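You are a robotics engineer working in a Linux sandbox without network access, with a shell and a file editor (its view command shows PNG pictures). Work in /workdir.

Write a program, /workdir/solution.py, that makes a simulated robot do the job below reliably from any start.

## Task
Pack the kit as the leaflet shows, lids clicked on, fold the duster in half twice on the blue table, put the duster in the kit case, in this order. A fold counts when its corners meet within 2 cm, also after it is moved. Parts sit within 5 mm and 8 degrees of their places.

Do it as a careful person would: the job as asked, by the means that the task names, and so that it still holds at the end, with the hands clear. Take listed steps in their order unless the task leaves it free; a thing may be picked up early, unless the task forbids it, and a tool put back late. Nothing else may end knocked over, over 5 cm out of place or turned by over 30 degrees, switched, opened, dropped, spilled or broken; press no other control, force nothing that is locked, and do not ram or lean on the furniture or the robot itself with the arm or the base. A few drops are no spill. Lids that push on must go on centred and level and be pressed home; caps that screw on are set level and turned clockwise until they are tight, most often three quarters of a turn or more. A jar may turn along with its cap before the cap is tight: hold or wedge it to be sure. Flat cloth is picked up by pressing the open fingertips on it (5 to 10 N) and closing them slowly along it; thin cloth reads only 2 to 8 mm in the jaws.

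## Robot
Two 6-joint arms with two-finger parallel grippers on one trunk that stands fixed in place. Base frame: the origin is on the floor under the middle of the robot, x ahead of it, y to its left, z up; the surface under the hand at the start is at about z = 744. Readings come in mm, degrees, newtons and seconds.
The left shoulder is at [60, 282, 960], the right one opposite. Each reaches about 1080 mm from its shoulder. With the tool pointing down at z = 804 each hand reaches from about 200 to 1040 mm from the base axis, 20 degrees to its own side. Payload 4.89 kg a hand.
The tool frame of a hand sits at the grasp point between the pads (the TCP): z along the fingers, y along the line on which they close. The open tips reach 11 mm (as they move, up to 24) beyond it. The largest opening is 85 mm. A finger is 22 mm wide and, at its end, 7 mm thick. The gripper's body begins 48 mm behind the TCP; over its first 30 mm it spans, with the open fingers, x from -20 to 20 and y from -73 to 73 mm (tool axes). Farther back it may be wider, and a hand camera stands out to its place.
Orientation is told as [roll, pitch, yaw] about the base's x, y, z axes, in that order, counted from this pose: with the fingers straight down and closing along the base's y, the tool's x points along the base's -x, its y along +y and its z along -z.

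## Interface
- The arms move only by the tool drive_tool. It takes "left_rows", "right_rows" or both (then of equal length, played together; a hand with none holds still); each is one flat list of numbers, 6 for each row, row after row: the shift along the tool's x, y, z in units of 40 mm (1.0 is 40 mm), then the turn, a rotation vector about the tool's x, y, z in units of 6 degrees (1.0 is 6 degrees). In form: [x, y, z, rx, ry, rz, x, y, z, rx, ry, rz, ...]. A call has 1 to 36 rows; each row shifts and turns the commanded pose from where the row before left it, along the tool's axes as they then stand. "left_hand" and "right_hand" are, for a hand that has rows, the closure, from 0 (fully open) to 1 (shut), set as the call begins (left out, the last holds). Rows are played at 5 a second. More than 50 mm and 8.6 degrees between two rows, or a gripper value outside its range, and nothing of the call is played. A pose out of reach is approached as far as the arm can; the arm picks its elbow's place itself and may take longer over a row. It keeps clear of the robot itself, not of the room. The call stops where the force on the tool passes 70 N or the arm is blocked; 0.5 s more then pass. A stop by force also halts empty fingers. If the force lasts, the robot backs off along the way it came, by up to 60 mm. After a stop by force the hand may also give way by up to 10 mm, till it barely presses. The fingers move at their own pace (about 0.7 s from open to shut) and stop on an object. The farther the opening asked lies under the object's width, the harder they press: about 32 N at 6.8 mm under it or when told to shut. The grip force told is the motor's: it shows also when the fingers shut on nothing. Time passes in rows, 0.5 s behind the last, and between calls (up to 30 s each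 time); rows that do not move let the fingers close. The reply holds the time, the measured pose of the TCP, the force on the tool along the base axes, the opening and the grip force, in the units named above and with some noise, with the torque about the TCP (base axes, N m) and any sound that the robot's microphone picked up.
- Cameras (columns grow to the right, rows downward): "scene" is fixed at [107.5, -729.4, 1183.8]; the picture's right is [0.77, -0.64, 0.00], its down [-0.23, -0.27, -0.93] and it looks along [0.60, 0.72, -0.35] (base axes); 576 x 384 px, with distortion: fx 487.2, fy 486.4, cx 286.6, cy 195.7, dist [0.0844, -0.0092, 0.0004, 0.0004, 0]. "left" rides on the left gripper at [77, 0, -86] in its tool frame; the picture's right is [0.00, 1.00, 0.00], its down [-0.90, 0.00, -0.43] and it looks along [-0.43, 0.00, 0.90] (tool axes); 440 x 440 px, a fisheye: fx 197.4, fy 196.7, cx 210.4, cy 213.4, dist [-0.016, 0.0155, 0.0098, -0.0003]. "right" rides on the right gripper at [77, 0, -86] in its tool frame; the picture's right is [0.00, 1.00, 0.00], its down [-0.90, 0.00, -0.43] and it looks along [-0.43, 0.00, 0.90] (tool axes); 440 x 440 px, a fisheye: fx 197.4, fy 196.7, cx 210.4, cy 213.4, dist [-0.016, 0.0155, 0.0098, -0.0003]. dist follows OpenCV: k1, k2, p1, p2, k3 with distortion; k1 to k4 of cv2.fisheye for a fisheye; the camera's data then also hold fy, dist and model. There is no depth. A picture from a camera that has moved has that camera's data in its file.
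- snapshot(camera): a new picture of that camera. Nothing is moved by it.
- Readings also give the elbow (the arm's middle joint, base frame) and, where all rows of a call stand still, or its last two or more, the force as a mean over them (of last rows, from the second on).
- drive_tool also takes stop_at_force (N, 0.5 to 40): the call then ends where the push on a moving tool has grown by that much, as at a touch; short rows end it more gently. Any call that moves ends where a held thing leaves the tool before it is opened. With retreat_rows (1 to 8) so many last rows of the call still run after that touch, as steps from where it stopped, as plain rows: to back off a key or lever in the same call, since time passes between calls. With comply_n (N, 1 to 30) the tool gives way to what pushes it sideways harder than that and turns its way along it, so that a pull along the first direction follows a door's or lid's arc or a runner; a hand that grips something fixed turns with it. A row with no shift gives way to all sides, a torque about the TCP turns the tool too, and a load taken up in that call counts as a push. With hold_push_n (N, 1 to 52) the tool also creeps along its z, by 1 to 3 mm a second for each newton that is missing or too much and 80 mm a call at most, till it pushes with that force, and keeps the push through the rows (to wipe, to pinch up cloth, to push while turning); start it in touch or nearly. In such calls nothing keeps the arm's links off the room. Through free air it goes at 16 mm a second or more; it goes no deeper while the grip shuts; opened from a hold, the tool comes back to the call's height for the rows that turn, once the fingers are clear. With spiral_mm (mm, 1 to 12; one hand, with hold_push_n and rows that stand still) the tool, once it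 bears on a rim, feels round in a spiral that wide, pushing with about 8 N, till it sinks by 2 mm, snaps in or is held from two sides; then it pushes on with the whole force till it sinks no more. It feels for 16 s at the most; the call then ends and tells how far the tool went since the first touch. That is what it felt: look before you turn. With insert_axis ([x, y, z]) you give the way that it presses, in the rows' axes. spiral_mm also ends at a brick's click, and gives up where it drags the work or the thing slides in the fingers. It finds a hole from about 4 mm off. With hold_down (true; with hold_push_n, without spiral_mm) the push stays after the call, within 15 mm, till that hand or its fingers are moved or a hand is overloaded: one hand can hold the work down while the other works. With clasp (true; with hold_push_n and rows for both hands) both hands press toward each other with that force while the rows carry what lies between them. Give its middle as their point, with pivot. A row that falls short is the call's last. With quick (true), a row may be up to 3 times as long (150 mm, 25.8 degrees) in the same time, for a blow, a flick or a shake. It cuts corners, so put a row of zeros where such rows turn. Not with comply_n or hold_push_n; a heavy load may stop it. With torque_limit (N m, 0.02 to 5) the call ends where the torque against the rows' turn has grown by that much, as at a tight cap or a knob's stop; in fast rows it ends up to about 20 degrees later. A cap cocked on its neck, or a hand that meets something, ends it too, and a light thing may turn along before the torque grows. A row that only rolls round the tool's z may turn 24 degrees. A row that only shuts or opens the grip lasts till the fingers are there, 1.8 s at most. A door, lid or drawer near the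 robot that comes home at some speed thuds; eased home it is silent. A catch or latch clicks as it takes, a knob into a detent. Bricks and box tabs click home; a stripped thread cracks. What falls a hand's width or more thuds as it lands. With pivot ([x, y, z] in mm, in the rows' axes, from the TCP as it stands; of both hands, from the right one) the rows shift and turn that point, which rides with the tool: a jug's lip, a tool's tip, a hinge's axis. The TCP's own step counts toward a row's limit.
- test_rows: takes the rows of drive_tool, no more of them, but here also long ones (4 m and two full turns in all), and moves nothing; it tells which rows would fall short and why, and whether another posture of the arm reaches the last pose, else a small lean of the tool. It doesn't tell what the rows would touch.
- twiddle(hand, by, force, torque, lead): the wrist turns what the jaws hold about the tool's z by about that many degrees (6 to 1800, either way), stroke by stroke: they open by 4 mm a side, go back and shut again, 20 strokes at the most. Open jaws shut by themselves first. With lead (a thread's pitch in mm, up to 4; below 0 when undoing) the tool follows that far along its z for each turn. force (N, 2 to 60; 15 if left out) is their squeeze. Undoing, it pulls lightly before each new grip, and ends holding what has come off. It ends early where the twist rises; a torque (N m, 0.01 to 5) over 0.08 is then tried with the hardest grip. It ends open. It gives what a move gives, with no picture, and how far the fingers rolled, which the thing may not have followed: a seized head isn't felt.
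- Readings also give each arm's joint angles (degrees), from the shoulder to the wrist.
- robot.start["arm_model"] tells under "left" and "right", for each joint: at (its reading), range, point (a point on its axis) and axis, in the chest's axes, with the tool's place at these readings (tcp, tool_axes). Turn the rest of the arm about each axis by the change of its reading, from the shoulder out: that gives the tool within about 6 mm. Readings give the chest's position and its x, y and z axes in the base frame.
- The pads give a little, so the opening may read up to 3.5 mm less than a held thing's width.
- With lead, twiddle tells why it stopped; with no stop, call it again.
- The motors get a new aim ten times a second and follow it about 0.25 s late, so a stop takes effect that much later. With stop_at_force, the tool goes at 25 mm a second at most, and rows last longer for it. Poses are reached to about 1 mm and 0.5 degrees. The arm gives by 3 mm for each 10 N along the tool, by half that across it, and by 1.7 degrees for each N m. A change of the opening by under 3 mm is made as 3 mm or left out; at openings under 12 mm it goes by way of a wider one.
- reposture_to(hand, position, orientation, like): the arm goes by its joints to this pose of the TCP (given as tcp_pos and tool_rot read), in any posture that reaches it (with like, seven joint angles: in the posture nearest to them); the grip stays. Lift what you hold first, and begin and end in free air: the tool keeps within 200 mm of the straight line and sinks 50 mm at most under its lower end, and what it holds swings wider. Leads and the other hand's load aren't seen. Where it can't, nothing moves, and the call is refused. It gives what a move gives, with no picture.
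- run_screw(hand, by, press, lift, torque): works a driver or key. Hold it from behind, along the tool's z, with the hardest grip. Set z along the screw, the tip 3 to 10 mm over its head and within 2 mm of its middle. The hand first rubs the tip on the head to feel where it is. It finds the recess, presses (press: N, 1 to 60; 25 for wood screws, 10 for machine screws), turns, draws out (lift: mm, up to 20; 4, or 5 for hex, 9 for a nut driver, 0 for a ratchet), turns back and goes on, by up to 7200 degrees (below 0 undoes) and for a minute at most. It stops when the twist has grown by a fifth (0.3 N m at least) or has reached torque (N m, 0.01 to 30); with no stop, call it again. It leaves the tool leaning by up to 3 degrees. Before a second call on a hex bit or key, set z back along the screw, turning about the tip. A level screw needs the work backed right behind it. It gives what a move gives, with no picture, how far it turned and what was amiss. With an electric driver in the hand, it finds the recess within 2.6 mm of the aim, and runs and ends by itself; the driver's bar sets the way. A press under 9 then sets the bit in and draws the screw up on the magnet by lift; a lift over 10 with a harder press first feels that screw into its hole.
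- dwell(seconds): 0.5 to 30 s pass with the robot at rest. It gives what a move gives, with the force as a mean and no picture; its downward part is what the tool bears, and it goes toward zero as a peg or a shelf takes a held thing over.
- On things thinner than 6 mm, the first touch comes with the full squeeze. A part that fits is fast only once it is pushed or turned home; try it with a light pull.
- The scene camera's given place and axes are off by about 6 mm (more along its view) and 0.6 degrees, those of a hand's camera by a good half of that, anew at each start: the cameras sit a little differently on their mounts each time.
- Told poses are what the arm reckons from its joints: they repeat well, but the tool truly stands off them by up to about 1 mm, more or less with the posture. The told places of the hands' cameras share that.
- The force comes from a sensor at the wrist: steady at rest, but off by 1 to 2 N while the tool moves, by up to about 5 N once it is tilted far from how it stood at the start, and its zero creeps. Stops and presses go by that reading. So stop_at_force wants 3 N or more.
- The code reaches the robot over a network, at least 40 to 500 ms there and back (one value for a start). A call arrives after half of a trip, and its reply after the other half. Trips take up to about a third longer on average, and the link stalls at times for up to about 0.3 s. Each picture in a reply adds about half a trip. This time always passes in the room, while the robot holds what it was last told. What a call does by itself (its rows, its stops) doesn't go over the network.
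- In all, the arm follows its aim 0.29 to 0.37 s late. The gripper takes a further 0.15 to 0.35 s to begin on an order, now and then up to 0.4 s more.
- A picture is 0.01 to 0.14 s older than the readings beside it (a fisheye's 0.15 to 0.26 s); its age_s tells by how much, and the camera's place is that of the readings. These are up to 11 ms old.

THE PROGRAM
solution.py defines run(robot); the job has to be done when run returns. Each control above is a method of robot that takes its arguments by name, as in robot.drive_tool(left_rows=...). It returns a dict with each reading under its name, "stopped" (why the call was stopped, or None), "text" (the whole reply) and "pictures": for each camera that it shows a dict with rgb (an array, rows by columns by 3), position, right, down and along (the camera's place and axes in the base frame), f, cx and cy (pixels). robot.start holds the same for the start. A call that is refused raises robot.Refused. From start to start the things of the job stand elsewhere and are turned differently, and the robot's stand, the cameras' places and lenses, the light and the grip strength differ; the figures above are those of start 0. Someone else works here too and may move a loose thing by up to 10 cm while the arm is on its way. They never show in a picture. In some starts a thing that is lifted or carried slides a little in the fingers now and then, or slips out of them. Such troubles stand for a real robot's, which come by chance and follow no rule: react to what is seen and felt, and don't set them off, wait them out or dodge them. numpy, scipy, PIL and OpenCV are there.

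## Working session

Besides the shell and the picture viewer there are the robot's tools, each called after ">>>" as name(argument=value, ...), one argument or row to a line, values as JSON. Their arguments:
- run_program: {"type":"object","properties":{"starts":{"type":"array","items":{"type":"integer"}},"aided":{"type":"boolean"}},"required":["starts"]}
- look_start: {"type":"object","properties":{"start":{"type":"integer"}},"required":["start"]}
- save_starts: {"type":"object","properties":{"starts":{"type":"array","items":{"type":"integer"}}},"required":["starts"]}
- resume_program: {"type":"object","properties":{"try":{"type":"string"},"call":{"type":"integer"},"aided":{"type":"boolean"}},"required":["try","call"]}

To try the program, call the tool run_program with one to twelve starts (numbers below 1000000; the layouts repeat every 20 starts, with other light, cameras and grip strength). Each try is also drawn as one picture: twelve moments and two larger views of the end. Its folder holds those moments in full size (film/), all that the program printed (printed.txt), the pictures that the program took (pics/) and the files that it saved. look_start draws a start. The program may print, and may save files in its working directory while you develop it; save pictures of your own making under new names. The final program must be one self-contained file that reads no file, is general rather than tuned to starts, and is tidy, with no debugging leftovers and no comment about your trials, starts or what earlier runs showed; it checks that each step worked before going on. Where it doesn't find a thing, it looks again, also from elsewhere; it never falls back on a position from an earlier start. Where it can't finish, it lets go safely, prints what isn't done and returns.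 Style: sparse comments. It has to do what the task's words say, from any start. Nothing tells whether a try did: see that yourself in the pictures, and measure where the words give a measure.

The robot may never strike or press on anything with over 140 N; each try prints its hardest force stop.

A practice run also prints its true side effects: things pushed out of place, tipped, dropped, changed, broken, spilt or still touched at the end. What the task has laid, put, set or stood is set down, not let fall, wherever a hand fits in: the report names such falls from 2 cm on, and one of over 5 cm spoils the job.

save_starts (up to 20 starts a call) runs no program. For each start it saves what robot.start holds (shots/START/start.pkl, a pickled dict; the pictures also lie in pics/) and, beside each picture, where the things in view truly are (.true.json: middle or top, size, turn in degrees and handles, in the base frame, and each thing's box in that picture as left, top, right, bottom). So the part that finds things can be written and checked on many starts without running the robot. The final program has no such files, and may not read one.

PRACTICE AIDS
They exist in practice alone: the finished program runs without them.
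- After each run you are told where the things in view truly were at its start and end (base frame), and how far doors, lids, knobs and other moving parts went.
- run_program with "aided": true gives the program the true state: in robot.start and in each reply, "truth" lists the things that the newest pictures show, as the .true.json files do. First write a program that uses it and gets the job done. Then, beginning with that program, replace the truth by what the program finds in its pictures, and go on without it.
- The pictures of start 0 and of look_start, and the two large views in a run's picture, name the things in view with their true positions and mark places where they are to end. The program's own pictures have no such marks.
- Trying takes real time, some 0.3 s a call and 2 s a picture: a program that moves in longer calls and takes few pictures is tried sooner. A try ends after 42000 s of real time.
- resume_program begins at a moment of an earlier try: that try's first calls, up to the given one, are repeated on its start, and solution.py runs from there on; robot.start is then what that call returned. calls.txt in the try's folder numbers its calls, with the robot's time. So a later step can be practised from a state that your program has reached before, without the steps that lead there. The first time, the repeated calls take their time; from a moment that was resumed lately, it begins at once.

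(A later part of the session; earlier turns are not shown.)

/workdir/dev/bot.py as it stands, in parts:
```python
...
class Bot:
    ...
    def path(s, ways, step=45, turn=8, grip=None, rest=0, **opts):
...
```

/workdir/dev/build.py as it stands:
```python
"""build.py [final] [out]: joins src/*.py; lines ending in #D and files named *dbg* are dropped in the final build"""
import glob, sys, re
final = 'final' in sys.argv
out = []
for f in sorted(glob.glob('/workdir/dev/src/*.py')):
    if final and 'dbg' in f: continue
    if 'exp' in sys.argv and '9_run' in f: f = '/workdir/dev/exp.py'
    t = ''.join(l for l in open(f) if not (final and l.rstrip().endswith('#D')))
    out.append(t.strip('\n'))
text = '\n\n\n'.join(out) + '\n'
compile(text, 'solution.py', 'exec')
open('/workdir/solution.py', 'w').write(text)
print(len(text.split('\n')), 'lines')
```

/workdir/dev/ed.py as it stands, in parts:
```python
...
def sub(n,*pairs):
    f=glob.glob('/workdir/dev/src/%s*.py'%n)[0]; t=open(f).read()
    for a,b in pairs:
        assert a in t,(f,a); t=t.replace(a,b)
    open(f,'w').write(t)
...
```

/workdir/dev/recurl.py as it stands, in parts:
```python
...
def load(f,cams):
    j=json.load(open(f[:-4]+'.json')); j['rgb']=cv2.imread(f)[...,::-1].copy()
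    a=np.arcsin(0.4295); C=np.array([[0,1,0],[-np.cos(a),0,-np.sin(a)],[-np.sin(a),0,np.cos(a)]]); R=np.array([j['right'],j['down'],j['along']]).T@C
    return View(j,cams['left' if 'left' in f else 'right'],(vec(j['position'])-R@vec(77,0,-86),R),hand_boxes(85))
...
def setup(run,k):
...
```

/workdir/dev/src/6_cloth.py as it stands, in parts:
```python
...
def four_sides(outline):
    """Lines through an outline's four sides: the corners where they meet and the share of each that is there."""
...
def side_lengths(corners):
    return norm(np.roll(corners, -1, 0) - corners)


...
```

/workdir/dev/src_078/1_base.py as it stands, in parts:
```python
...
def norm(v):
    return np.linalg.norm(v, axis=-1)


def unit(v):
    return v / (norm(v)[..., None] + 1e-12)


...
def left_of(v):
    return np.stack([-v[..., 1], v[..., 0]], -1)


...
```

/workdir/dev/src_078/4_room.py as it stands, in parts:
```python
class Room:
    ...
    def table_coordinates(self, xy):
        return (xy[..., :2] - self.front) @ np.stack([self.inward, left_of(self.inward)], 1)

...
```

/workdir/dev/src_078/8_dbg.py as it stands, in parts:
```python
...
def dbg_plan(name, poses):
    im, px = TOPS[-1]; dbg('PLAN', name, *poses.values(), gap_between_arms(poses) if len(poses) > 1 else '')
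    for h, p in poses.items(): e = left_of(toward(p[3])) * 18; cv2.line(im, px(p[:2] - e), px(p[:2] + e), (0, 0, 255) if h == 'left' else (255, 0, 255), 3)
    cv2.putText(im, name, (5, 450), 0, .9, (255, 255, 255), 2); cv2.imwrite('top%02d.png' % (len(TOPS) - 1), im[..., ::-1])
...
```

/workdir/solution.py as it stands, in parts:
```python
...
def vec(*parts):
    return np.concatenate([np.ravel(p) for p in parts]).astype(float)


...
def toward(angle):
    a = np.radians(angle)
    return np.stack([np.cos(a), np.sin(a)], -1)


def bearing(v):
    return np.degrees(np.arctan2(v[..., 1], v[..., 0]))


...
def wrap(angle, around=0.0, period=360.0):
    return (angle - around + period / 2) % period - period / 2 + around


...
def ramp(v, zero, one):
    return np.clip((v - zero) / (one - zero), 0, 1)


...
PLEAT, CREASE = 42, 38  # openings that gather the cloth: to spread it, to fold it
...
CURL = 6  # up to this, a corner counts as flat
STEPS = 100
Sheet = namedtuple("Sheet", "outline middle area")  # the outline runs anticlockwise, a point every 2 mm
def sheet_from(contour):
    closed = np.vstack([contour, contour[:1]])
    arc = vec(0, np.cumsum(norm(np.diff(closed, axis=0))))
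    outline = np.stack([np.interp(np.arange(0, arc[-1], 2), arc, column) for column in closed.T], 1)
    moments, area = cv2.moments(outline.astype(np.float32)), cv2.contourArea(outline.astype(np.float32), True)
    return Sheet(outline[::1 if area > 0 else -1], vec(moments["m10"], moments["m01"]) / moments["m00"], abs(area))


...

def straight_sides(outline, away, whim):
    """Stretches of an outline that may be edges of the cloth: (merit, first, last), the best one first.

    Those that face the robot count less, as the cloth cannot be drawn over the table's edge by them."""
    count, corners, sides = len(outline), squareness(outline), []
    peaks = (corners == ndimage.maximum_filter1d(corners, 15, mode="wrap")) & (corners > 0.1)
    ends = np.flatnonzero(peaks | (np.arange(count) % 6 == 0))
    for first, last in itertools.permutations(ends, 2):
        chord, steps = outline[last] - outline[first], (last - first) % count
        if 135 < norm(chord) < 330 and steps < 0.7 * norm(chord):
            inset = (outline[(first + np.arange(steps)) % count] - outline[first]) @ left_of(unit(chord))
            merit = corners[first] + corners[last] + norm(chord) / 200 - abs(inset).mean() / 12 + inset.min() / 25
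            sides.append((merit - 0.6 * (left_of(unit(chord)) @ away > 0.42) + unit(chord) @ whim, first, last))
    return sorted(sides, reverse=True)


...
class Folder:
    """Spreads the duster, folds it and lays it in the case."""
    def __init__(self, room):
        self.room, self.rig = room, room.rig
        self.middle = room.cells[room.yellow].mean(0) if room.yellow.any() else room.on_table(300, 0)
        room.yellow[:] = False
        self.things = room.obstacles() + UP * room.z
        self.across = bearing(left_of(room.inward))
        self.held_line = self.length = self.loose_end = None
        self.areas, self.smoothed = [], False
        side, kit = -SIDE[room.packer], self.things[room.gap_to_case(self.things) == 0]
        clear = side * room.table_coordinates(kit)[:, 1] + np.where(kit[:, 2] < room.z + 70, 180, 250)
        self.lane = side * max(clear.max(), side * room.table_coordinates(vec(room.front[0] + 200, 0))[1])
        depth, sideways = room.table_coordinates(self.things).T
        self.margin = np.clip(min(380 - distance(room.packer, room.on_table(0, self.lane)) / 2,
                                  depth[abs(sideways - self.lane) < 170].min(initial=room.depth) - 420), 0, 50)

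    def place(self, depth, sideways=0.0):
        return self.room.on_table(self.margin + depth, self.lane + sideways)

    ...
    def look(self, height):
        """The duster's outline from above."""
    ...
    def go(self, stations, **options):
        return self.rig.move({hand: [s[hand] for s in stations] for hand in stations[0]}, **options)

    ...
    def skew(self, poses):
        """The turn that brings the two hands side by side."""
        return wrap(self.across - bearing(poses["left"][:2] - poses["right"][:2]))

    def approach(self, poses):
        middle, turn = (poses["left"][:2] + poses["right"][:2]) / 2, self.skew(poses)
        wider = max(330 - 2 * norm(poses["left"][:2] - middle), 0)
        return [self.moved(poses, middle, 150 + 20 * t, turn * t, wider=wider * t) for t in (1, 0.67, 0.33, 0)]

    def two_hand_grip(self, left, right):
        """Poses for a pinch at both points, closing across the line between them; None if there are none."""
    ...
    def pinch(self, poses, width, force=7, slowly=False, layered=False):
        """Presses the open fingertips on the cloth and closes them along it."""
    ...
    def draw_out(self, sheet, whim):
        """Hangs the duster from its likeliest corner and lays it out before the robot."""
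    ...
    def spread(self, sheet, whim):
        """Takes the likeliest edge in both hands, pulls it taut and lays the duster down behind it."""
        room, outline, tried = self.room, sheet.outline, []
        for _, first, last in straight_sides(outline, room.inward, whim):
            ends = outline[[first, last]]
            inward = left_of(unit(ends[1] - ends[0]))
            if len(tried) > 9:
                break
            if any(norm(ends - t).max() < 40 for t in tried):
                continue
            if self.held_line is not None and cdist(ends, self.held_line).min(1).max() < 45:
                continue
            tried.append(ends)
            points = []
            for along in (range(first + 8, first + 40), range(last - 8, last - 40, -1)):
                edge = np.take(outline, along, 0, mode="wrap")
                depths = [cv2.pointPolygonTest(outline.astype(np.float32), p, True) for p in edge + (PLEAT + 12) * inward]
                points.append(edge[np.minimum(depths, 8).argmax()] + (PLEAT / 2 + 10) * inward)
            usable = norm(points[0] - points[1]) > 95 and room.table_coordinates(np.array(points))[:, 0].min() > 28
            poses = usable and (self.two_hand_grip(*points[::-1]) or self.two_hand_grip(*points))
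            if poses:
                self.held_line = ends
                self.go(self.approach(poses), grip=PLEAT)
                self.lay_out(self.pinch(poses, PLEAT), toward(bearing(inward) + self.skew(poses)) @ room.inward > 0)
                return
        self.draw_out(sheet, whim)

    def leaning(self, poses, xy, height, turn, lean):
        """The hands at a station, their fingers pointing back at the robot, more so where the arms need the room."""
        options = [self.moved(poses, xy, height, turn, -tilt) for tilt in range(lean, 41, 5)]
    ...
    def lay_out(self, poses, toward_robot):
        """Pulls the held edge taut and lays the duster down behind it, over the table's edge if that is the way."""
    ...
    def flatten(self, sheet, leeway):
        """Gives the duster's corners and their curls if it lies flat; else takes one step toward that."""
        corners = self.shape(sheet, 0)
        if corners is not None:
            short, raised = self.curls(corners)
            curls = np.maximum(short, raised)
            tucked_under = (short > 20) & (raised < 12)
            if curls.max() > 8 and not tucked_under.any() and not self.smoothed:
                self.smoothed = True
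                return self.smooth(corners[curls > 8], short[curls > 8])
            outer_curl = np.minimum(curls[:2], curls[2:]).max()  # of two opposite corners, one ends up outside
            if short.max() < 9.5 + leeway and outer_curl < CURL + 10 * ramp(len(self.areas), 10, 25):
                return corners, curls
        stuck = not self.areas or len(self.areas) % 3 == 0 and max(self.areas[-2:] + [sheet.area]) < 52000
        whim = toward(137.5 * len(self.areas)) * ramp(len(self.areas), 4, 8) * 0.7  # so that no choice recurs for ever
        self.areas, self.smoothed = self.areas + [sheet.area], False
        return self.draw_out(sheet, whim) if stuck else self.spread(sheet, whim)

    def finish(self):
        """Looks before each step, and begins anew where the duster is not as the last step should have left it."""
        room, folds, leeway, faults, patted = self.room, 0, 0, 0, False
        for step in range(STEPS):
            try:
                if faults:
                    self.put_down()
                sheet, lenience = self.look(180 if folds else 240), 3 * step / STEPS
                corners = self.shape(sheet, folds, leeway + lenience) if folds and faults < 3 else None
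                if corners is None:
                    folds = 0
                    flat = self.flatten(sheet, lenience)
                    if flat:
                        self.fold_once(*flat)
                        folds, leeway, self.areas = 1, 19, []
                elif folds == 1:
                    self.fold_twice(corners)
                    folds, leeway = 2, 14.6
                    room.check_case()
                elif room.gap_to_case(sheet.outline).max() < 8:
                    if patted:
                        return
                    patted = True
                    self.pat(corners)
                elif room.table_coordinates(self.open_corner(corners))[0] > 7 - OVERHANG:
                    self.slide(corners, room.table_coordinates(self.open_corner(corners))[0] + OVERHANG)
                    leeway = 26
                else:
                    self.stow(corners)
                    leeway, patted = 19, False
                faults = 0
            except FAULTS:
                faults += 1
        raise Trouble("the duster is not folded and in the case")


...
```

```bash
cd /workdir && cat > /tmp/o/f4.py <<'E'
import sys; sys.path.insert(0,'/workdir/dev'); from final_092 import *; import pickle
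np.set_printoptions(precision=0,suppress=True,linewidth=220)
R={}
for n in (0,1): R.update(pickle.load(open('/workdir/dev/allout_%d.pkl'%n,'rb')))
T={261:16,262:14,263:22,264:11,265:19,266:16,267:18,268:12,269:19,274:22,279:16,280:18,289:22,299:25,304:18,305:7,306:7,307:8,308:19,309:21.6,310:14,311:11,312:6,316:15,317:9,318:20.1,321:16}
def feats(inward,out,i):
    _,_,o,m,a=out[i]; c,_=four_sides(o); u=unit(c-m); left=left_of(inward)
    j=[(out[i+q][2]@u.T).max(0)-(four_sides(out[i+q][2])[0]@u.T).max(0) for q in (1,2)]
    near,far=np.where(u@left>0,j,j[::-1]); short,raised=-near,1.5*(far-near)+2
    tips=((o-m)@u.T).max(0)
    return dict(gap=cdist(c,o).min(1),short=short,raised=raised,tip=(a/2)**.5-tips,jut=(c@u.T).max(0)-(o@u.T).max(0),ptp=np.ptp(side_lengths(c)),dia=np.ptp(norm(c[:2]-c[2:])))
if __name__=='__main__':
  rows=[]
  for (run,k),(inward,out) in sorted(R.items()):
    idx=[i for i in range(len(out)-2) if out[i][1]!='c' and out[i+1][1]==out[i+2][1]=='c']
    if k in T:
        F=feats(inward,out,idx[-1]); rows.append((T[k],k,'gap %4.1f jut %4.1f tip %4.1f short %4.1f raised %4.1f ptp %4.1f dia %4.1f'%(F['gap'].max(),F['jut'].max(),F['tip'].max(),F['short'].max(),F['raised'].max(),F['ptp'],F['dia']),F['tip']))
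  for r in sorted(rows,key=lambda r:r[0]): print(*r)
  for (run,k),(inward,out) in sorted(R.items()):
    s=''
    for i in range(len(out)):
        if out[i][1]=='c': continue
        if i+2<len(out) and out[i+1][1]==out[i+2][1]=='c':
            F=feats(inward,out,i); sm=i+3<len(out) and out[i+3][1]=='T' and out[i+3][0]-out[i+2][0]<22
            s+=' [%.1f/%d]%s'%(F['gap'].max(),F['raised'].max(),'s' if sm else '')
        else: s+='F' if out[i][1]=='F' else '.'
    print(k,s)
E
python3 /tmp/o/f4.py
```

```text
6 312 gap  6.4 jut  4.9 tip  4.2 short  5.6 raised  7.8 ptp  9.7 dia  2.3 [4. 4. 4. 2.]
7 305 gap  5.8 jut  5.6 tip  5.4 short  5.9 raised  7.1 ptp  3.8 dia  0.3 [5. 5. 3. 4.]
7 306 gap  5.3 jut  5.1 tip  4.6 short  4.9 raised  1.7 ptp  2.5 dia  1.2 [4. 5. 4. 5.]
8 307 gap  4.2 jut  4.1 tip  5.8 short  4.2 raised  3.5 ptp  5.2 dia  5.7 [5. 2. 6. 2.]
9 317 gap  4.5 jut  4.3 tip  4.4 short  4.3 raised 16.0 ptp  8.6 dia  2.8 [0. 4. 4. 3.]
11 264 gap  4.3 jut  4.3 tip  5.0 short  3.4 raised  7.0 ptp  5.1 dia  0.2 [2. 1. 3. 5.]
11 311 gap  4.3 jut  4.2 tip  4.2 short  3.7 raised  2.0 ptp  4.0 dia  2.1 [4. 4. 4. 3.]
12 268 gap  6.3 jut  6.0 tip  5.4 short  5.8 raised  1.3 ptp  2.3 dia  0.1 [4. 3. 3. 5.]
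14 262 gap  4.9 jut  4.6 tip  4.4 short  3.8 raised  4.3 ptp  4.0 dia  0.5 [1. 3. 3. 4.]
14 310 gap  4.8 jut  4.6 tip  4.2 short  4.3 raised 11.4 ptp  3.0 dia  2.1 [4. 4. 3. 3.]
15 316 gap  7.7 jut  6.6 tip  7.8 short  5.7 raised  3.4 ptp  9.9 dia  0.5 [1. 3. 8. 5.]
16 261 gap  4.5 jut  4.5 tip  5.5 short  3.7 raised  6.7 ptp  4.2 dia  4.7 [2. 5. 3. 4.]
16 266 gap  6.0 jut  5.4 tip  4.7 short  5.1 raised  1.6 ptp  4.1 dia  1.6 [5. 5. 2. 3.]
16 279 gap  5.0 jut  4.2 tip  4.6 short  6.0 raised 11.1 ptp  4.1 dia  5.8 [0. 4. 3. 5.]
16 321 gap  7.7 jut  6.9 tip  7.2 short  7.1 raised  4.3 ptp  4.0 dia  2.6 [1. 5. 6. 7.]
18 267 gap  4.5 jut  4.4 tip  4.6 short  3.6 raised  9.1 ptp  5.5 dia  7.6 [2. 5. 2. 2.]
18 280 gap  5.6 jut  5.6 tip  5.3 short  5.1 raised  1.4 ptp  6.0 dia  0.2 [5. 5. 2. 3.]
18 304 gap  7.0 jut  6.4 tip  8.0 short  5.9 raised  6.7 ptp  2.7 dia  6.6 [1. 8. 2. 2.]
19 265 gap  8.9 jut  8.8 tip 11.0 short  7.7 raised 11.0 ptp  5.5 dia 14.9 [11. -0.  6. -1.]
19 269 gap 10.9 jut  9.2 tip  9.0 short  9.2 raised  6.2 ptp  4.7 dia  0.4 [3. 9. 5. 2.]
19 308 gap  6.7 jut  6.7 tip  6.2 short  6.3 raised  3.4 ptp  4.9 dia  2.6 [1. 6. 6. 6.]
20.1 318 gap  5.6 jut  5.5 tip  7.1 short  5.8 raised 16.1 ptp  3.0 dia  4.8 [2. 7. 1. 4.]
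21.6 309 gap  7.3 jut  5.6 tip  8.7 short  5.3 raised  7.0 ptp  6.6 dia 11.4 [ 5. -1.  9.  0.]
22 263 gap  8.3 jut  7.9 tip  7.8 short  8.5 raised 13.5 ptp  7.8 dia  6.4 [ 8.  6. -2.  4.]
22 274 gap  3.1 jut  2.7 tip  3.0 short  3.5 raised 15.1 ptp  6.2 dia  0.3 [ 3.  2.  1. -1.]
22 289 gap  6.7 jut  6.6 tip  8.6 short  5.4 raised  6.5 ptp  6.2 dia  7.4 [2. 3. 2. 9.]
25 299 gap  4.5 jut  4.3 tip  3.6 short  2.9 raised  9.0 ptp  5.3 dia  0.2 [4. 3. 3. 1.]
237 .... [9.7/4]FFFF
239 .... [4.3/7]FFFF
240 ..... [4.4/6]FFFFF
241 ... [4.7/3]FFFF
242 ..... [4.9/4]FFFF
243 ... [6.4/10]s [5.4/4]FFFF
244 ... [4.7/5]FFFF
245 .... [5.2/17]s [4.9/9]FFFF
246 .... [5.4/0]FFFF
247 .. [5.7/8]s [5.5/7]FFFF
248 ... [5.6/1]FFFF
249 ... [11.8/6]s [11.9/5] [12.5/3]s [12.5/2]. [12.0/6]s [11.8/6]FFFF
250 .... [5.5/3]FFFFF
251 ..... [28.1/17]s [22.4/17] [7.8/5]FFFF
252 ..... [3.9/1]FFFF
253 .. [38.1/14] [5.9/4]FFFF
254 ... [14.9/32]s [9.7/32] [7.8/24]s [3.4/17]FF... [12.5/22]s [13.6/23] [10.2/18]s [4.4/18]FF...... [11.0/28]s [8.4/28] [11.2/19]s [5.0/18]FFFF.. [6.7/21]s [5.8/19]FFFF
255 ... [4.6/2]FFFF
256 ... [8.4/0]FFFF
257 ... [4.4/2]FFFF
258 .... [28.0/12]s [31.8/14] [30.8/17]s [29.4/23] [27.5/25]s [5.7/43] [8.3/42]s [4.6/40] [4.7/10]s [5.3/10]FFFF
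259 ... [4.9/9]s [4.7/9]FF...... [11.6/9]s [5.3/11]FFFF.. [5.6/8]s [4.3/9]FFFF
260 ... [5.1/2]FF......... [17.6/36]s [22.4/37] [17.0/40]s [9.8/40] [8.7/35]s [15.2/38] [10.7/37]s [4.8/34]. [17.1/14]s [12.1/17]FFFF
261 .... [4.5/6]FFFF
262 ...... [4.8/7]s [4.9/4]FFFFF
263 ................. [20.9/16]s [19.5/13] [10.9/11]s [8.3/13]FFFF
264 ....... [7.9/7]FFFF.... [6.0/14]s [4.3/7]FFFF
265 ... [5.5/16]s [5.5/9]FFFF..... [8.0/22]s [4.5/13]FF........ [60.7/16] [10.0/10]s [8.9/11]FFFF
266 .... [6.0/1]FFFF
267 ....... [4.5/9]FFFF
268 .. [16.8/7]s [15.0/6] [6.3/1]FFFFF
269 .... [5.7/24]s [5.6/20]FF...... [17.1/1]s [16.8/1] [15.8/3]s [17.1/4]. [14.0/5]s [14.1/0] [14.4/1]s [15.3/2] [15.7/1]s [15.8/1]. [12.6/4]s [13.1/3]. [9.5/10]s [10.9/6]FFFF
274 .. [6.2/15]s [3.1/15]FFFF
279 ....... [4.4/13]s [5.0/11]FFFFF
280 ... [5.6/1]FFFF
282 .... [4.8/9]s [4.5/6]FFFF
283 ... [8.3/29]s [4.1/29]FFFF
284 ... [7.2/7]s [7.1/8]FFFFFF
285 .... [7.1/3]FFFF
286 .... [4.7/0]FFFF
287 .. [5.8/1]FFFF
288 .. [5.5/3]FFFF
289 ....................... [6.7/6]FFFF
290 ... [23.4/22]s [13.2/17] [8.0/17]s [7.7/15] [6.2/8]s [7.0/7]FFFFF
291 .... [11.9/8]s [11.6/6] [7.0/6]FFFF
292 ... [5.1/3]FFFF
293 ..... [5.5/5]FFFFF
294 .... [5.8/6]FFFF
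295 ...... [3.5/7]FFFF
299 ... [4.4/20]s [4.5/8]FFFF
300 ...... [4.8/2]FFFF
301 .... [7.5/5] [6.2/1]FFFFF
303 ... [4.3/12]s [4.2/11]FFFF
304 .... [7.0/6]FFFF
305 ... [5.8/7]FFFFF
306 .... [5.3/1]FFFFF
307 ..... [4.2/3]FFFFF
308 .. [6.7/3]FFFFF
309 ... [15.8/15]s [16.6/8] [13.4/14]s [7.0/2]FF... [7.9/7]FF.... [11.0/5]s [10.7/5]FF............... [7.0/8]s [7.3/6]FFFFFF
310 .... [7.1/10]s [4.8/11]FFFFF
311 .... [4.3/1]FFFFF
312 .... [6.4/7]FFFFF
316 ... [7.7/3]FFFFF
317 .... [4.9/19]s [4.5/15]FFFFFF
318 .................... [5.6/17]s [5.6/16]FFFFFF
321 .. [12.6/3]s [7.7/4]FFFFF
```

```bash
cd /workdir && cat > /tmp/o/f5.py <<'E'
import sys; sys.path.insert(0,'/tmp/o'); from f4 import *
import recurl
for (run,k),(inward,out) in sorted(R.items()):
    f,_=recurl.setup(run,k); s=[]; hem=0; out=[o for o in out if o[1]!='c']
    for i,(n,kind,o,m,a) in enumerate(out):
        if kind=='F': s.append('F'); continue
        d=f.room.table_coordinates(o)[:,0]-f.margin
        t='a' if abs(d.max()-352)<abs(d.min()-30) else 't'
        if i and n-out[i-1][0]<23: t='-'
        c,sh=four_sides(o); L=side_lengths(c)
        if abs(unit(c[1]-c[0])@inward)>.7: L=np.roll(L,1)
        if sh.min()>.6 and a>62000:
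            if t=='-': continue
            h=np.ptp(L)>=12; hem+=h; s.append('%s%dx%d'%(t,L[::2].min(),L[1::2].min()) if h else t+'OK')
        else: s.append(t+'%d'%(a/1000))
    if hem: print(k,' '.join(s))
E
python3 /tmp/o/f5.py
```

```text
237 a22 -48 a62 a232x271 aOK F F F F
239 a22 -46 a262x282 a81 aOK F F F F
240 a23 -39 a73 a226x290 t69 aOK F F F F F
249 a25 -47 a53 aOK tOK a288x279 tOK F F F F
251 a26 -43 a34 t66 a281x280 tOK tOK F F F F
252 a20 -39 a48 t54 a241x288 tOK F F F F
254 a18 -36 t288x259 aOK aOK F F -32 a35 t73 aOK aOK F F -36 a34 t39 -28 t49 a291x284 aOK aOK F F F F -45 a64 tOK F F F F
259 a22 -40 a219x289 aOK F F -34 a53 a55 t60 a60 t64 aOK F F F F -39 a41 tOK F F F F
260 a23 -49 a246x276 aOK F F -30 t40 a40 -31 a65 a60 a290x283 t292x263 a262x290 aOK aOK aOK aOK a292x284 tOK F F F F
262 a19 -53 a75 a293x264 a265x287 a80 aOK F F F F F
263 a22 -40 a52 t247x277 a74 a249x292 a293x241 a248x294 a293x240 a248x294 a294x240 a249x267 a283x247 a246x272 a282x247 a78 a70 aOK aOK F F F F
264 a21 -39 a31 a45 -35 a47 t280x283 tOK F F F F -33 t41 a53 t291x279 aOK F F F F
265 a28 -48 a72 aOK F F F F -38 a53 a214x291 a58 t67 aOK F F -27 a24 t30 -31 a38 t47 -52 a80 aOK aOK F F F F
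266 a20 -43 a70 a226x287 aOK F F F F
267 a21 -40 a38 a43 -36 a44 t291x272 aOK F F F F
269 a25 -42 a56 t279x286 aOK F F -43 a42 t50 -40 a59 t78 aOK aOK t284x276 aOK tOK tOK tOK aOK t290x279 aOK F F F F
279 a22 -34 a42 t41 -32 a66 t277x285 aOK F F F F F
282 a19 -36 a45 a284x275 aOK F F F F
285 a28 -38 a57 t292x273 aOK F F F F
286 a20 -40 a67 a220x286 aOK F F F F
289 a26 -38 a43 t50 -31 a238x285 t291x250 a263x293 t70 a263x293 t292x265 a263x295 t294x262 a263x295 t293x264 a263x294 t294x264 a264x295 t295x199 a294x235 t218x247 a295x279 t82 aOK F F F F
293 a21 -46 a56 t212x254 a228x290 aOK F F F F F
299 a22 -30 t286x263 aOK F F F F
300 a23 -48 a62 a57 a59 t213x289 aOK F F F F
301 a23 -43 t66 a276x294 aOK aOK F F F F F
305 a28 -46 a234x266 aOK F F F F F
306 a21 -41 a72 a226x284 aOK F F F F F
309 a25 -49 a79 tOK tOK F F -40 a62 t276x286 aOK F F -34 t263x292 a294x255 t283x295 aOK F F -21 t21 -13 -17 a17 -24 -31 a43 t46 -31 t37 a47 -34 t68 a286x277 tOK F F F F F F
310 a22 -38 a44 t211x263 aOK F F F F F
317 a21 -42 a57 t217x282 aOK F F F F F F
318 a24 -41 a42 a48 -48 a261x290 t291x269 a265x291 t290x265 a276x291 t293x268 a277x291 a293x263 t275x258 a279x236 t256x262 t269x252 a279x291 t292x280 a277x291 aOK F F F F F F
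```

```bash
cd /workdir && cat > /tmp/o/f6.py <<'E'
import sys; sys.path.insert(0,'/tmp/o'); from f4 import *
for (run,k),(inward,out) in sorted(R.items()):
    s='';mx=0
    for i in range(len(out)):
        if out[i][1]=='c': continue
        if i+2<len(out) and out[i+1][1]==out[i+2][1]=='c':
            F=feats(inward,out,i); sm=i+3<len(out) and out[i+3][1]=='T' and out[i+3][0]-out[i+2][0]<22
            cu=np.maximum(F['short'],F['raised']); oc=np.minimum(cu[:2],cu[2:]).max()
            if not sm: s+=' [tip %.1f oc %.1f]'%(F['tip'].max(),oc); mx=max(mx,F['tip'].max())
        else: s+='F' if out[i][1]=='F' else '.'
    if mx>6.3: print(k,T.get(k,''),s)
# fold-2 features
print()
rows=[]
for (run,k),(inward,out) in sorted(R.items()):
    for i in range(len(out)-4):
        if out[i][1]!='c' and out[i+1][1]==out[i+2][1]=='c' and out[i+3][1]=='F':
            L=side_lengths(four_sides(out[i][2])[0]).mean(); j=i+4; s=''
            seq=[]
            while j<len(out) and out[j][1]=='F':
                o=out[j][2]; j+=1
                if out[j-1][4]>30000: continue
                c,sh=four_sides(o); ex=np.sort(cv2.minAreaRect(o.astype(np.float32))[1])-L/2; seq.append('%.1f/%.1f'%(ex.sum(),np.ptp(side_lengths(c))+3.5))
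            if seq: rows.append((float(seq[0].split('/')[0]),k,'final %s'%T.get(k,'') if j==len(out) else 'REJ',seq[0],seq[-1]))
for r in sorted(rows): print(*r[1:])
E
python3 /tmp/o/f6.py
```

```text
237  .... [tip 10.8 oc 4.1]FFFF
241  ... [tip 6.4 oc 2.8]FFFF
249  ... [tip 7.2 oc 3.9] [tip 8.4 oc 3.6]. [tip 10.1 oc 3.3]FFFF
251  ..... [tip 19.1 oc 4.1] [tip 7.3 oc 3.4]FFFF
253  .. [tip 25.5 oc 14.9] [tip 5.3 oc 4.6]FFFF
254  ... [tip 9.3 oc 4.4] [tip 3.4 oc 3.5]FF... [tip 12.2 oc 3.6] [tip 4.0 oc 3.0]FF...... [tip 10.0 oc 2.5] [tip 5.4 oc 3.6]FFFF.. [tip 5.9 oc 4.7]FFFF
256  ... [tip 6.8 oc 5.3]FFFF
258  .... [tip 22.4 oc 4.1] [tip 22.4 oc 4.2] [tip 6.0 oc 3.4] [tip 5.1 oc 4.6] [tip 7.1 oc 4.4]FFFF
259  ... [tip 5.6 oc 2.9]FF...... [tip 4.9 oc 4.2]FFFF.. [tip 7.0 oc 2.7]FFFF
260  ... [tip 5.7 oc 2.9]FF......... [tip 18.9 oc 3.8] [tip 9.3 oc 3.3] [tip 13.1 oc 3.5] [tip 4.6 oc 3.5]. [tip 9.0 oc 3.8]FFFF
263 22 ................. [tip 12.5 oc 12.8] [tip 7.8 oc 8.5]FFFF
264 11 ....... [tip 12.4 oc 3.9]FFFF.... [tip 5.0 oc 3.7]FFFF
265 19 ... [tip 6.7 oc 4.5]FFFF..... [tip 5.1 oc 8.2]FF........ [tip 47.8 oc 16.8] [tip 11.0 oc 5.1]FFFF
268 12 .. [tip 11.5 oc 6.9] [tip 5.4 oc 3.0]FFFFF
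269 19 .... [tip 5.6 oc 4.2]FF...... [tip 14.4 oc 4.8] [tip 16.1 oc 11.5]. [tip 10.6 oc 6.7] [tip 11.1 oc 4.5] [tip 12.4 oc 4.0]. [tip 10.7 oc 3.1]. [tip 9.0 oc 6.2]FFFF
282  .... [tip 6.9 oc 2.8]FFFF
284  ... [tip 10.2 oc 6.3]FFFFFF
289 22 ....................... [tip 8.6 oc 5.4]FFFF
290  ... [tip 8.8 oc 4.7] [tip 7.0 oc 7.1] [tip 5.1 oc 3.6]FFFFF
291  .... [tip 8.6 oc 6.2] [tip 6.3 oc 4.6]FFFF
301  .... [tip 10.0 oc 5.8] [tip 5.9 oc 1.9]FFFFF
304 18 .... [tip 8.0 oc 5.9]FFFF
309 21.6 ... [tip 15.0 oc 2.3] [tip 7.4 oc 2.4]FF... [tip 7.5 oc 4.3]FF.... [tip 9.5 oc 7.2]FF............... [tip 8.7 oc 5.3]FFFFFF
316 15 ... [tip 7.8 oc 4.1]FFFFF
318 20.1 .................... [tip 7.1 oc 9.8]FFFFFF
321 16 .. [tip 7.2 oc 4.3]FFFFF

246 final  7.5/7.4 4.0/8.7
266 final 16 7.7/7.0 6.4/6.9
306 final 7 7.7/5.8 6.4/6.0
286 final  8.5/7.9 6.5/6.9
243 final  8.6/10.0 6.9/9.6
245 final  8.6/8.3 7.6/6.0
240 final  8.7/7.4 7.2/7.6
250 final  8.9/8.5 10.0/11.7
274 final 22 9.7/7.2 8.1/7.3
291 final  9.8/9.7 5.3/5.2
283 final  10.0/7.6 12.1/11.9
249 final  10.2/10.1 6.4/5.4
251 final  10.2/8.0 9.7/7.8
285 final  10.2/9.5 7.7/5.3
301 final  10.2/9.0 5.0/11.8
317 final 9 10.2/13.7 5.4/6.0
292 final  10.3/6.9 7.9/8.4
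310 final 14 10.3/8.8 9.5/10.7
255 final  10.5/8.0 6.0/6.0
304 final 18 10.5/9.8 7.0/5.5
321 final 16 10.5/6.5 5.5/5.1
241 final  10.6/8.1 12.8/12.7
312 final 6 10.7/5.8 8.9/9.0
248 final  10.8/8.7 5.3/6.8
284 final  10.9/7.6 8.7/10.0
263 final 22 11.1/8.4 11.4/9.0
288 final  11.4/8.9 5.7/5.5
260 final  11.6/9.1 9.5/8.5
303 final  11.6/9.7 6.6/6.4
267 final 18 11.7/9.0 8.1/8.1
239 final  11.9/9.7 7.2/7.1
252 final  12.0/9.6 9.8/7.6
237 final  12.2/14.3 8.9/8.9
256 final  12.2/8.9 10.3/9.3
261 final 16 12.2/9.7 9.4/7.8
299 final 25 12.2/11.1 11.7/8.5
300 final  12.4/9.0 6.6/6.3
257 final  12.5/11.6 10.5/6.6
268 final 12 12.5/12.0 7.4/8.9
305 final 7 12.6/8.9 6.1/7.7
253 final  12.7/10.7 10.6/8.6
290 final  12.7/10.0 9.1/7.8
293 final  12.7/9.9 7.5/4.9
294 final  12.7/10.0 8.2/9.1
307 final 8 12.8/10.7 9.4/8.8
295 final  12.9/11.1 9.4/9.5
242 final  13.0/11.7 11.5/10.0
311 final 11 13.0/12.2 6.2/7.3
282 final  13.2/13.3 11.1/9.5
265 final 19 13.6/9.6 9.3/6.6
279 final 16 13.7/10.2 10.7/10.2
287 final  13.7/9.3 14.9/12.5
308 final 19 13.8/11.6 16.7/16.0
244 final  13.9/9.2 11.3/5.9
254 final  13.9/12.0 11.8/9.8
316 final 15 13.9/10.6 13.9/11.6
262 final 14 14.0/10.2 11.4/7.8
309 final 21.6 14.0/10.0 12.0/5.6
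264 final 11 14.2/12.8 10.0/11.6
318 final 20.1 14.3/14.1 16.7/13.8
247 final  14.4/10.3 7.5/5.8
259 final  14.8/10.9 12.3/10.5
280 final 18 14.8/10.4 10.4/10.8
258 final  15.0/15.8 16.7/14.1
309 REJ 15.1/12.7 15.1/12.7
269 final 19 15.6/11.4 15.9/10.9
289 final 22 15.6/9.9 13.5/9.1
309 REJ 18.5/13.6 18.5/13.6
260 REJ 19.7/18.6 19.7/18.6
```

```bash
cd /workdir && cp -r dev/src dev/src_092 && cat dev/ed.py && python3 - <<'E'
import sys; sys.path.insert(0,'dev'); from ed import *
sub('6',('''def straight_sides(outline, away, whim):
    """Stretches of an outline that may be edges of the cloth: (merit, first, last), the best one first.

    Those that face the robot count less, as the cloth cannot be drawn over the table's edge by them."""
''','''def straight_sides(outline, whim):
    """Stretches of an outline that may be edges of the cloth: (merit, first, last), the best one first."""
'''),
('''            sides.append((merit - 0.6 * (left_of(unit(chord)) @ away > 0.42) + unit(chord) @ whim, first, last))
''','''            sides.append((merit + unit(chord) @ whim, first, last))
'''),
('''        self.areas, self.smoothed = [], False
        side, kit''','''        self.areas, self.smoothed, self.turned_down, self.last_turn = [], False, 0, 0
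        side, kit'''),
('''        """Takes the likeliest edge in both hands, pulls it taut and lays the duster down behind it."""
        room, outline, tried = self.room, sheet.outline, []
        for _, first, last in straight_sides(outline, room.inward, whim):
''','''        """Takes the likeliest edge in both hands and lays the duster out by it.

        The table's edge opens what is tucked under, so each side in turn should be drawn over it."""
        room, outline, tried, options = self.room, sheet.outline, [], []
        for merit, first, last in straight_sides(outline, whim):
'''),
('''            if len(tried) > 9:
                break
''','''            if len(tried) > 9 or any(option[0] > merit + 0.25 for option in options):
                break
'''),
('''            poses = usable and (self.two_hand_grip(*points[::-1]) or self.two_hand_grip(*points))
            dbg("side", _, ends.ravel(), bool(poses))  #D
            if poses:
                dbg_plan("spread", poses)  #D
                self.held_line = ends
                self.go(self.approach(poses), grip=PLEAT)
                self.lay_out(self.pinch(poses, PLEAT), toward(bearing(inward) + self.skew(poses)) @ room.inward > 0)
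                return
        self.draw_out(sheet, whim)
''','''            over_edge = usable and self.two_hand_grip(*points[::-1])
            poses = over_edge or usable and self.two_hand_grip(*points)
            if poses:
                same_way = np.clip(self.skew(poses) * self.last_turn / 80 ** 2, -1, 1) * ramp(sheet.area, 55000, 65000)
                options.append((merit + 0.25 * same_way - 0.6 * (not over_edge), ends, poses, not over_edge))
        if not options:
            return self.draw_out(sheet, whim)
        _, self.held_line, poses, toward_robot = max(options, key=lambda o: o[0])
        dbg_plan("spread", poses)  #D
        self.last_turn = self.skew(poses)
        self.go(self.approach(poses), grip=PLEAT)
        return self.lay_out(self.pinch(poses, PLEAT), toward_robot)
'''),
('''            if short.max() < 9.5 + leeway and outer_curl < CURL + 10 * ramp(len(self.areas), 10, 25):
                return corners, curls
        stuck = not self.areas or len(self.areas) % 3 == 0 and max(self.areas[-2:] + [sheet.area]) < 52000
        whim = toward(137.5 * len(self.areas)) * ramp(len(self.areas), 4, 8) * 0.7  # so that no choice recurs for ever
''','''            blunt = (sheet.area / 2) ** 0.5 - ((sheet.outline - sheet.middle) @ unit(corners - sheet.middle).T).max(0)
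            leeway = max(leeway, 5 * ramp(self.turned_down, 1, 8))
            if max(short.max() - 2, blunt.max()) < 7.5 + leeway and outer_curl < CURL + 2 * leeway:
                return corners, curls
            self.turned_down += 1
        rounds, repeats = len(self.areas), sum(area > sheet.area - 9000 for area in self.areas)
        stuck = not rounds or rounds % 3 == 0 and max(self.areas[-2:] + [sheet.area]) < 52000 or repeats % 16 == 15
        whim = toward(137.5 * rounds) * ramp(repeats, 4, 8) * 0.7  # so that no choice recurs for ever
'''),
('''sheet, lenience = self.look(180 if folds else 240), 3 * step / STEPS''','''sheet, lenience = self.look(180 if folds else 240), 5 * ramp(step, 30, STEPS - 15)'''),
('''folds, leeway, self.areas = 1, 19, []''','''folds, leeway, self.areas, self.turned_down = 1, 19, [], 0'''),
('''folds, leeway = 2, 14.6''','''folds, leeway = 2, 15'''),
('''leeway, patted = 19, False''','''leeway, patted = 16.3, False'''),
)
E
python3 dev/build.py final && python3 dev/lint.py && diff dev/final_092.py solution.py
```

```text
import glob
def sub(n,*pairs):
    f=glob.glob('/workdir/dev/src/%s*.py'%n)[0]; t=open(f).read()
    for a,b in pairs:
        assert a in t,(f,a); t=t.replace(a,b)
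    open(f,'w').write(t)
def cut(n,a,b,new):
    f=glob.glob('/workdir/dev/src/%s*.py'%n)[0]; t=open(f).read(); i=t.index(a); j=t.index(b,i) if b else len(t)
    open(f,'w').write(t[:i]+new+t[j:])
1765 lines
unused run
unused global run
attrs never read set()
long lines []
1069,1072c1069,1070
< def straight_sides(outline, away, whim):
<     """Stretches of an outline that may be edges of the cloth: (merit, first, last), the best one first.
< 
<     Those that face the robot count less, as the cloth cannot be drawn over the table's edge by them."""
---
> def straight_sides(outline, whim):
>     """Stretches of an outline that may be edges of the cloth: (merit, first, last), the best one first."""
1081c1079
<             sides.append((merit - 0.6 * (left_of(unit(chord)) @ away > 0.42) + unit(chord) @ whim, first, last))
---
>             sides.append((merit + unit(chord) @ whim, first, last))
1155c1153
<         self.areas, self.smoothed = [], False
---
>         self.areas, self.smoothed, self.turned_down, self.last_turn = [], False, 0, 0
1390,1392c1388,1392
<         """Takes the likeliest edge in both hands, pulls it taut and lays the duster down behind it."""
<         room, outline, tried = self.room, sheet.outline, []
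<         for _, first, last in straight_sides(outline, room.inward, whim):
---
>         """Takes the likeliest edge in both hands and lays the duster out by it.
> 
>         The table's edge opens what is tucked under, so each side in turn should be drawn over it."""
>         room, outline, tried, options = self.room, sheet.outline, [], []
>         for merit, first, last in straight_sides(outline, whim):
1395c1395
<             if len(tried) > 9:
---
>             if len(tried) > 9 or any(option[0] > merit + 0.25 for option in options):
1408c1408,1409
<             poses = usable and (self.two_hand_grip(*points[::-1]) or self.two_hand_grip(*points))
---
>             over_edge = usable and self.two_hand_grip(*points[::-1])
>             poses = over_edge or usable and self.two_hand_grip(*points)
1410,1414c1411,1418
<                 self.held_line = ends
<                 self.go(self.approach(poses), grip=PLEAT)
<                 self.lay_out(self.pinch(poses, PLEAT), toward(bearing(inward) + self.skew(poses)) @ room.inward > 0)
<                 return
<         self.draw_out(sheet, whim)
---
>                 same_way = np.clip(self.skew(poses) * self.last_turn / 80 ** 2, -1, 1) * ramp(sheet.area, 55000, 65000)
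>                 options.append((merit + 0.25 * same_way - 0.6 * (not over_edge), ends, poses, not over_edge))
>         if not options:
>             return self.draw_out(sheet, whim)
>         _, self.held_line, poses, toward_robot = max(options, key=lambda o: o[0])
>         self.last_turn = self.skew(poses)
>         self.go(self.approach(poses), grip=PLEAT)
>         return self.lay_out(self.pinch(poses, PLEAT), toward_robot)
1674c1678,1680
<             if short.max() < 9.5 + leeway and outer_curl < CURL + 10 * ramp(len(self.areas), 10, 25):
---
>             blunt = (sheet.area / 2) ** 0.5 - ((sheet.outline - sheet.middle) @ unit(corners - sheet.middle).T).max(0)
>             leeway = max(leeway, 5 * ramp(self.turned_down, 1, 8))
>             if max(short.max() - 2, blunt.max()) < 7.5 + leeway and outer_curl < CURL + 2 * leeway:
1676,1677c1682,1685
<         stuck = not self.areas or len(self.areas) % 3 == 0 and max(self.areas[-2:] + [sheet.area]) < 52000
<         whim = toward(137.5 * len(self.areas)) * ramp(len(self.areas), 4, 8) * 0.7  # so that no choice recurs for ever
---
>             self.turned_down += 1
>         rounds, repeats = len(self.areas), sum(area > sheet.area - 9000 for area in self.areas)
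>         stuck = not rounds or rounds % 3 == 0 and max(self.areas[-2:] + [sheet.area]) < 52000 or repeats % 16 == 15
>         whim = toward(137.5 * rounds) * ramp(repeats, 4, 8) * 0.7  # so that no choice recurs for ever
1688c1696
<                 sheet, lenience = self.look(180 if folds else 240), 3 * step / STEPS
---
>                 sheet, lenience = self.look(180 if folds else 240), 5 * ramp(step, 30, STEPS - 15)
1695c1703
<                         folds, leeway, self.areas = 1, 19, []
---
>                         folds, leeway, self.areas, self.turned_down = 1, 19, [], 0
1698c1706
<                     folds, leeway = 2, 14.6
---
>                     folds, leeway = 2, 15
1710c1718
<                     leeway, patted = 19, False
---
>                     leeway, patted = 16.3, False
```

```bash
cd /workdir && cp solution.py /tmp/o/new.py && cat > /tmp/o/f7.py <<'E'
import sys; sys.path.insert(0,'/tmp/o'); from f4 import *
import recurl, final_092 as old, new, time
def choice(M,f0,sheet,whim,held,last):
    f=M.Folder.__new__(M.Folder); f.__dict__.update(f0.__dict__); f.held_line=held; f.last_turn=last; got=[]
    f.go=lambda *a,**k:None; f.pinch=lambda p,*a:p; f.lay_out=lambda p,t: got.append(('t' if t else 'a',int(f.skew(p)))); f.draw_out=lambda *a: got.append(('d',0))
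    f.spread(sheet,whim); return got[0]
tot=dif=0; t0=time.time()
for (run,k),(inward,out) in sorted(R.items()):
    if k not in map(int,sys.argv[1:]): continue
    f,_=recurl.setup(run,k); s=[]; out=[o for o in out if o[1]=='T']; last=0
    for i,(n,kind,o,m,a) in enumerate(out):
        d=f.room.table_coordinates(o)[:,0]-f.margin
        t='a' if abs(d.max()-352)<abs(d.min()-30) else 't'
        if not i or n-out[i-1][0]<23: t='-'
        e={'a':350,'t':32}.get(t); held=e and np.linspace(f.place(e,-170),f.place(e,170),30)
        sh=Sheet(o,m,a); A=choice(old,f,sh,vec(0,0),held,0); B=choice(new,f,sh,vec(0,0),held,last); last=A[1]
        s.append('%s%d:%s%d'%(t,a/1000,*A)+('' if A==B else '>%s%d'%B))
    print(k,' '.join(s),flush=True)
print(time.time()-t0)
for (run,k),(inward,out) in sorted(R.items()):
    if run!=92: continue
    i=max(i for i in range(len(out)) if out[i][1]=='c')-2; L=side_lengths(four_sides(out[i][2])[0]).mean()
    print(k,['%.1f/%.1f'%((np.sort(cv2.minAreaRect(o[2].astype(np.float32))[1])-L/2).sum(),np.ptp(side_lengths(four_sides(o[2])[0]))+3.5) for o in out[-2:]],end='; ')
E
python3 /tmp/o/f7.py 263 289 318 260 262 269 309 249 251 293 300
```

```text
249 -25:d0 -47:a-33 a53:a-97 a85:t89 -86:t89 t86:a88 -86:a88 a84:t-87>t3 t86:a-89 -86:t-1
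251 -26:d0 -43:a7 a34:t7 t66:a82 a82:t90 t84:a88 -84:t-90>t0 t85:t90>a0
260 -23:t-12 -49:a61 a69:a95 a86:a89 t30:t-1 t40:a-40 a40:a88 -31:a-3 a65:a83 a60:a90 a84:t86 t78:a-90 a76:t89>t0 a85:a87 -85:a-1>a88 a85:t89 -86:a-90>a0 a86:a89 -86:a-1 a86:t90 -86:a-89>a0 a84:t85>t-3 t86:a90 -86:a90
262 -19:a43 -53:a51 a75:a80 a78:a95 a81:a-85>a89 a80:a-96 a86:a90>a-89 -86:a90
263 -22:a36 -40:a51 a52:t-19 t71:a-94 a74:a-71 a73:a90 a72:a-92 a73:a89 a72:a-92 a73:a89 a72:a-91 a69:a85>a-93 a71:a-90 a70:a86 a71:a-87 a78:a86>a-91 a70:a88 a85:a87 -86:a88 a86:a-89>a90 -87:a-91
269 -25:d0 -42:a-3 a56:t-81 t81:a-89 a85:t-89 -87:t-90 t43:a6 a42:t0 t50:a82 -40:a-23 a59:t59>t-35 t78:a-86 a85:t-90 -86:a-1 a85:t88>a-90 -86:a0 t83:t88>a0 a85:t90 -86:t91 t86:a89 -86:a90 t86:t89 -86:a-90 t85:a88 a86:t88>t-1 -86:t88>t-1 t85:a90 a85:t85>t-5 -85:t85>t-5
289 -26:d0 -38:a-5 a43:t54 t50:a84 -31:a18 a72:t-93 t74:a-87 a77:t90>t-89 t70:a-88>a0 a77:t90 t77:a-1>a89 a77:t89 t78:a-1>a89 a78:t90 t78:a-1 a77:t89 t78:a-1 a78:t90 t63:a-2 a70:t-92 t64:a-90 a85:t-94 t82:a89 a85:t-91
293 -21:a33 -46:a56 a56:a71 t63:a86 a67:a94 a86:t90
300 -23:t-13 -48:a-22 a62:a81 a57:a-86 a59:t87 t64:a-2>a85 a85:a88
309 -25:d0 -49:a46 a79:t-91 t86:a90>a-89 -86:t-89>t0 t86:a-91 -87:a-90 t40:a13 a62:t83>t-12 t83:a-94>a-3 a86:t-88 t34:t-19 t77:a88 a76:t-92>t-2 t84:a-88 a86:t-91 -86:t88>a-1 t21:t37 t21:a-15 -13:t58 -17:a-10 a17:d0 -24:a-41 -31:a-8 a43:t54 t46:a82 -31:a13 t37:a26 a47:t33 -34:a21 t68:a-67 a82:t84>t-99 t86:a91 -85:a91
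318 -24:d0 -41:a17 a42:a109 a48:a90 -48:a3 a75:t92>a92 t78:a91 a77:a89 t80:a91 a81:t91>a90 t81:a-4>a84 a81:a93 a79:a84 t73:a0 a67:a90 t69:a-3 t70:t90>a0 a82:a91 t82:a90 a82:a90 a86:t91 -86:t91
49.41850233078003
305 ['4.1/7.6', '6.1/7.7']; 306 ['5.7/7.0', '6.4/6.0']; 307 ['9.5/8.8', '9.4/8.8']; 308 ['17.1/13.7', '16.7/16.0']; 309 ['11.2/6.2', '12.0/5.6']; 310 ['10.5/11.2', '9.5/10.7']; 311 ['5.8/7.5', '6.2/7.3']; 312 ['8.4/9.5', '8.9/9.0']; 316 ['13.9/11.2', '13.9/11.6']; 317 ['5.4/5.6', '5.4/6.0']; 318 ['16.0/12.9', '16.7/13.8']; 321 ['5.4/4.8', '5.5/5.1']; 
```

```bash
cd /workdir && grep -n "^def wrap" -A4 solution.py && python3 - <<'E'
import sys; sys.path.insert(0,'dev'); from ed import *
sub('6',
('''self.turned_down, self.last_turn = [], False, 0, 0''','''self.turned_down = [], False, 0
        self.wiped = []  # the bearings of the sides that were last drawn over the table's edge'''),
('''        room, outline, tried, options = self.room, sheet.outline, [], []
''','''        room, outline, tried, options = self.room, sheet.outline, [], []
        wiped = self.wiped[-3:] if sheet.area > 60000 else []
'''),
('''                same_way = np.clip(self.skew(poses) * self.last_turn / 80 ** 2, -1, 1) * ramp(sheet.area, 55000, 65000)
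                options.append((merit + 0.25 * same_way - 0.6 * (not over_edge), ends, poses, not over_edge))
''','''                again = any(abs(wrap(side - bearing(inward))) < 45 for side in wiped)
                options.append((merit - (0.45 * again if over_edge else 0.6), ends, poses, not over_edge))
'''),
('option[0] > merit + 0.25 for','option[0] > merit for'),
('''        self.last_turn = self.skew(poses)
''','''        self.wiped = [side + self.skew(poses) for side in wiped] + [bearing(-room.inward)] * (not toward_robot)
'''))
E
python3 dev/build.py final && python3 dev/lint.py && cp solution.py /tmp/o/new.py && cat > /tmp/o/f8.py <<'E'
# simulated hem cycles: a rectangle with one tucked side; counts rounds till that side is wiped
import sys; sys.path.insert(0,'/tmp/o'); from f4 import *
import recurl, final_092 as old, new
rng=np.random.default_rng(0)
def rect(f,t,w,d):
    c=f.place(350-d/2) if t=='a' else f.place(32+d/2); a=toward(bearing(f.room.inward)+rng.normal()*2); b=left_of(a)
    P=np.array([c+a*d/2*i+b*w/2*j+rng.normal(size=2)*1.5 for i,j in ((1,1),(-1,1),(-1,-1),(1,-1))])
    s=sheet_from(P); return sheet_from(ndimage.gaussian_filter1d(s.outline,1.5,axis=0,mode='wrap'))
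def sim(M,f0,hem,t):
    f=M.Folder.__new__(M.Folder); f.__dict__.update(f0.__dict__); f.wiped=[bearing(-f.room.inward)]*(t=='a'); f.turned_down=0; f.areas=[22000,42000,50000]; got=[]; s=''
    f.go=lambda *a,**k:None; f.pinch=lambda p,*a:p; f.lay_out=lambda p,t: got.append(('t' if t else 'a',int(round(f.skew(p)/90)))); f.draw_out=lambda *a: got.append(('d',0))
    for n in range(14):
        e={'a':350,'t':32}[t]; f.held_line=np.linspace(f.place(e,-170),f.place(e,170),30)
        f.flatten(rect(f,t,*((293,264) if hem%2==0 else (264,293))),0); t,turn=got[-1]; hem=(hem+turn)%4; s+=t+'-0+'[turn+1]
        if t=='d' or t=='a' and hem==2: break
    return s
for run,k in ((75,289),(92,318),(74,263),(92,309),(73,260),(74,261),(92,305)):
    f,_=recurl.setup(run,k)
    for M in (old,new):
        r=[sim(M,f,h,t) for t,h in (('a',1),('a',3),('a',0),('t',0),('t',1),('t',2),('t',3))]; print(k,M.__name__[:3],sum(map(len,r))//2,*r,flush=True)
E
time python3 /tmp/o/f8.py
```

```text
57:def wrap(angle, around=0.0, period=360.0):
58-    return (angle - around + period / 2) % period - period / 2 + around
59-
60-
61-def at_height(xy, z):
1767 lines
unused run
unused global run
attrs never read set()
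long lines []
289 fin 45 t-a0t-a0t+a+t+a+t-a-t-a0t0a0 t+a0t-a0t+a+t+a+t-a-t-a0t0a0 t-a- a0t+t-a0t+t-a-t-a0 t-a0t-a- a0 a-
289 new 41 t-a0t0a-t+a0t+t-a0t0a+t+a+t- t-a0 t0a-t-a0 a0t0a-t+a+t-a-t0a0t+a+t+a-t- a-t0a-t-a0 a0 a-
318 fin 25 t+a0 t+a0a+t+t+a+t+a+ t+t+a+t+t+a+ a0t+a+ t+a0 a0 a+t+a+
318 new 14 a+ a+a+a+ a+a+ a0a+a+ a+ a0 a+a+a+
263 fin 14 a+ a- a-a- a0a+a+ a-a-a+a-a- a0 a-
263 new 14 a-a-a- a- a+a+ a0a+a+ a-a+a+ a0 a-
309 fin 41 t-a0t-a- t+a0t-a0t+a+t+a+t-a-t-a0t0a0 t-t+a+t+a-t-a-t-a0 a0t+a+ a-t+t-a0t+t-a-t-a0 a0 a-
309 new 46 t+a0 t-a0 t0a-t+a+t+a0 a0t0a-t+a+t-a-t0a+t0a+t+a-t- a-t0a+t-a-t-a0 a0 a0t+a0t0a+t-a-t0a0t+a+t+a-t-
260 fin 21 a+ t+a0a+t+a-a+ a+t+a+t+a-a+t+a+ a0t+a+ a+ a0 a-
260 new 14 a+ a+a+a+ a+a+ a0a+a+ a-a+a+ a0 a-
261 fin 30 a-a-a+a-a- a- a+a-a+a-a-a+a-a+a+a-a+a-t0a0 a0a+a+ a-a-a+a-a- a0 a-
261 new 14 a-a-a- a- a-a- a0a-a- a+ a0 a+a-a-
305 fin 16 a+ a- a-a- a0a-a+a-a- a-a-a+a-a- a0 a-
305 new 18 a-a+a+ a+t0a+a+ a-a- a0a+a+ a-t0a-a- a0 a-
real	0m51.745s
user	0m51.792s
sys	0m0.060s
```

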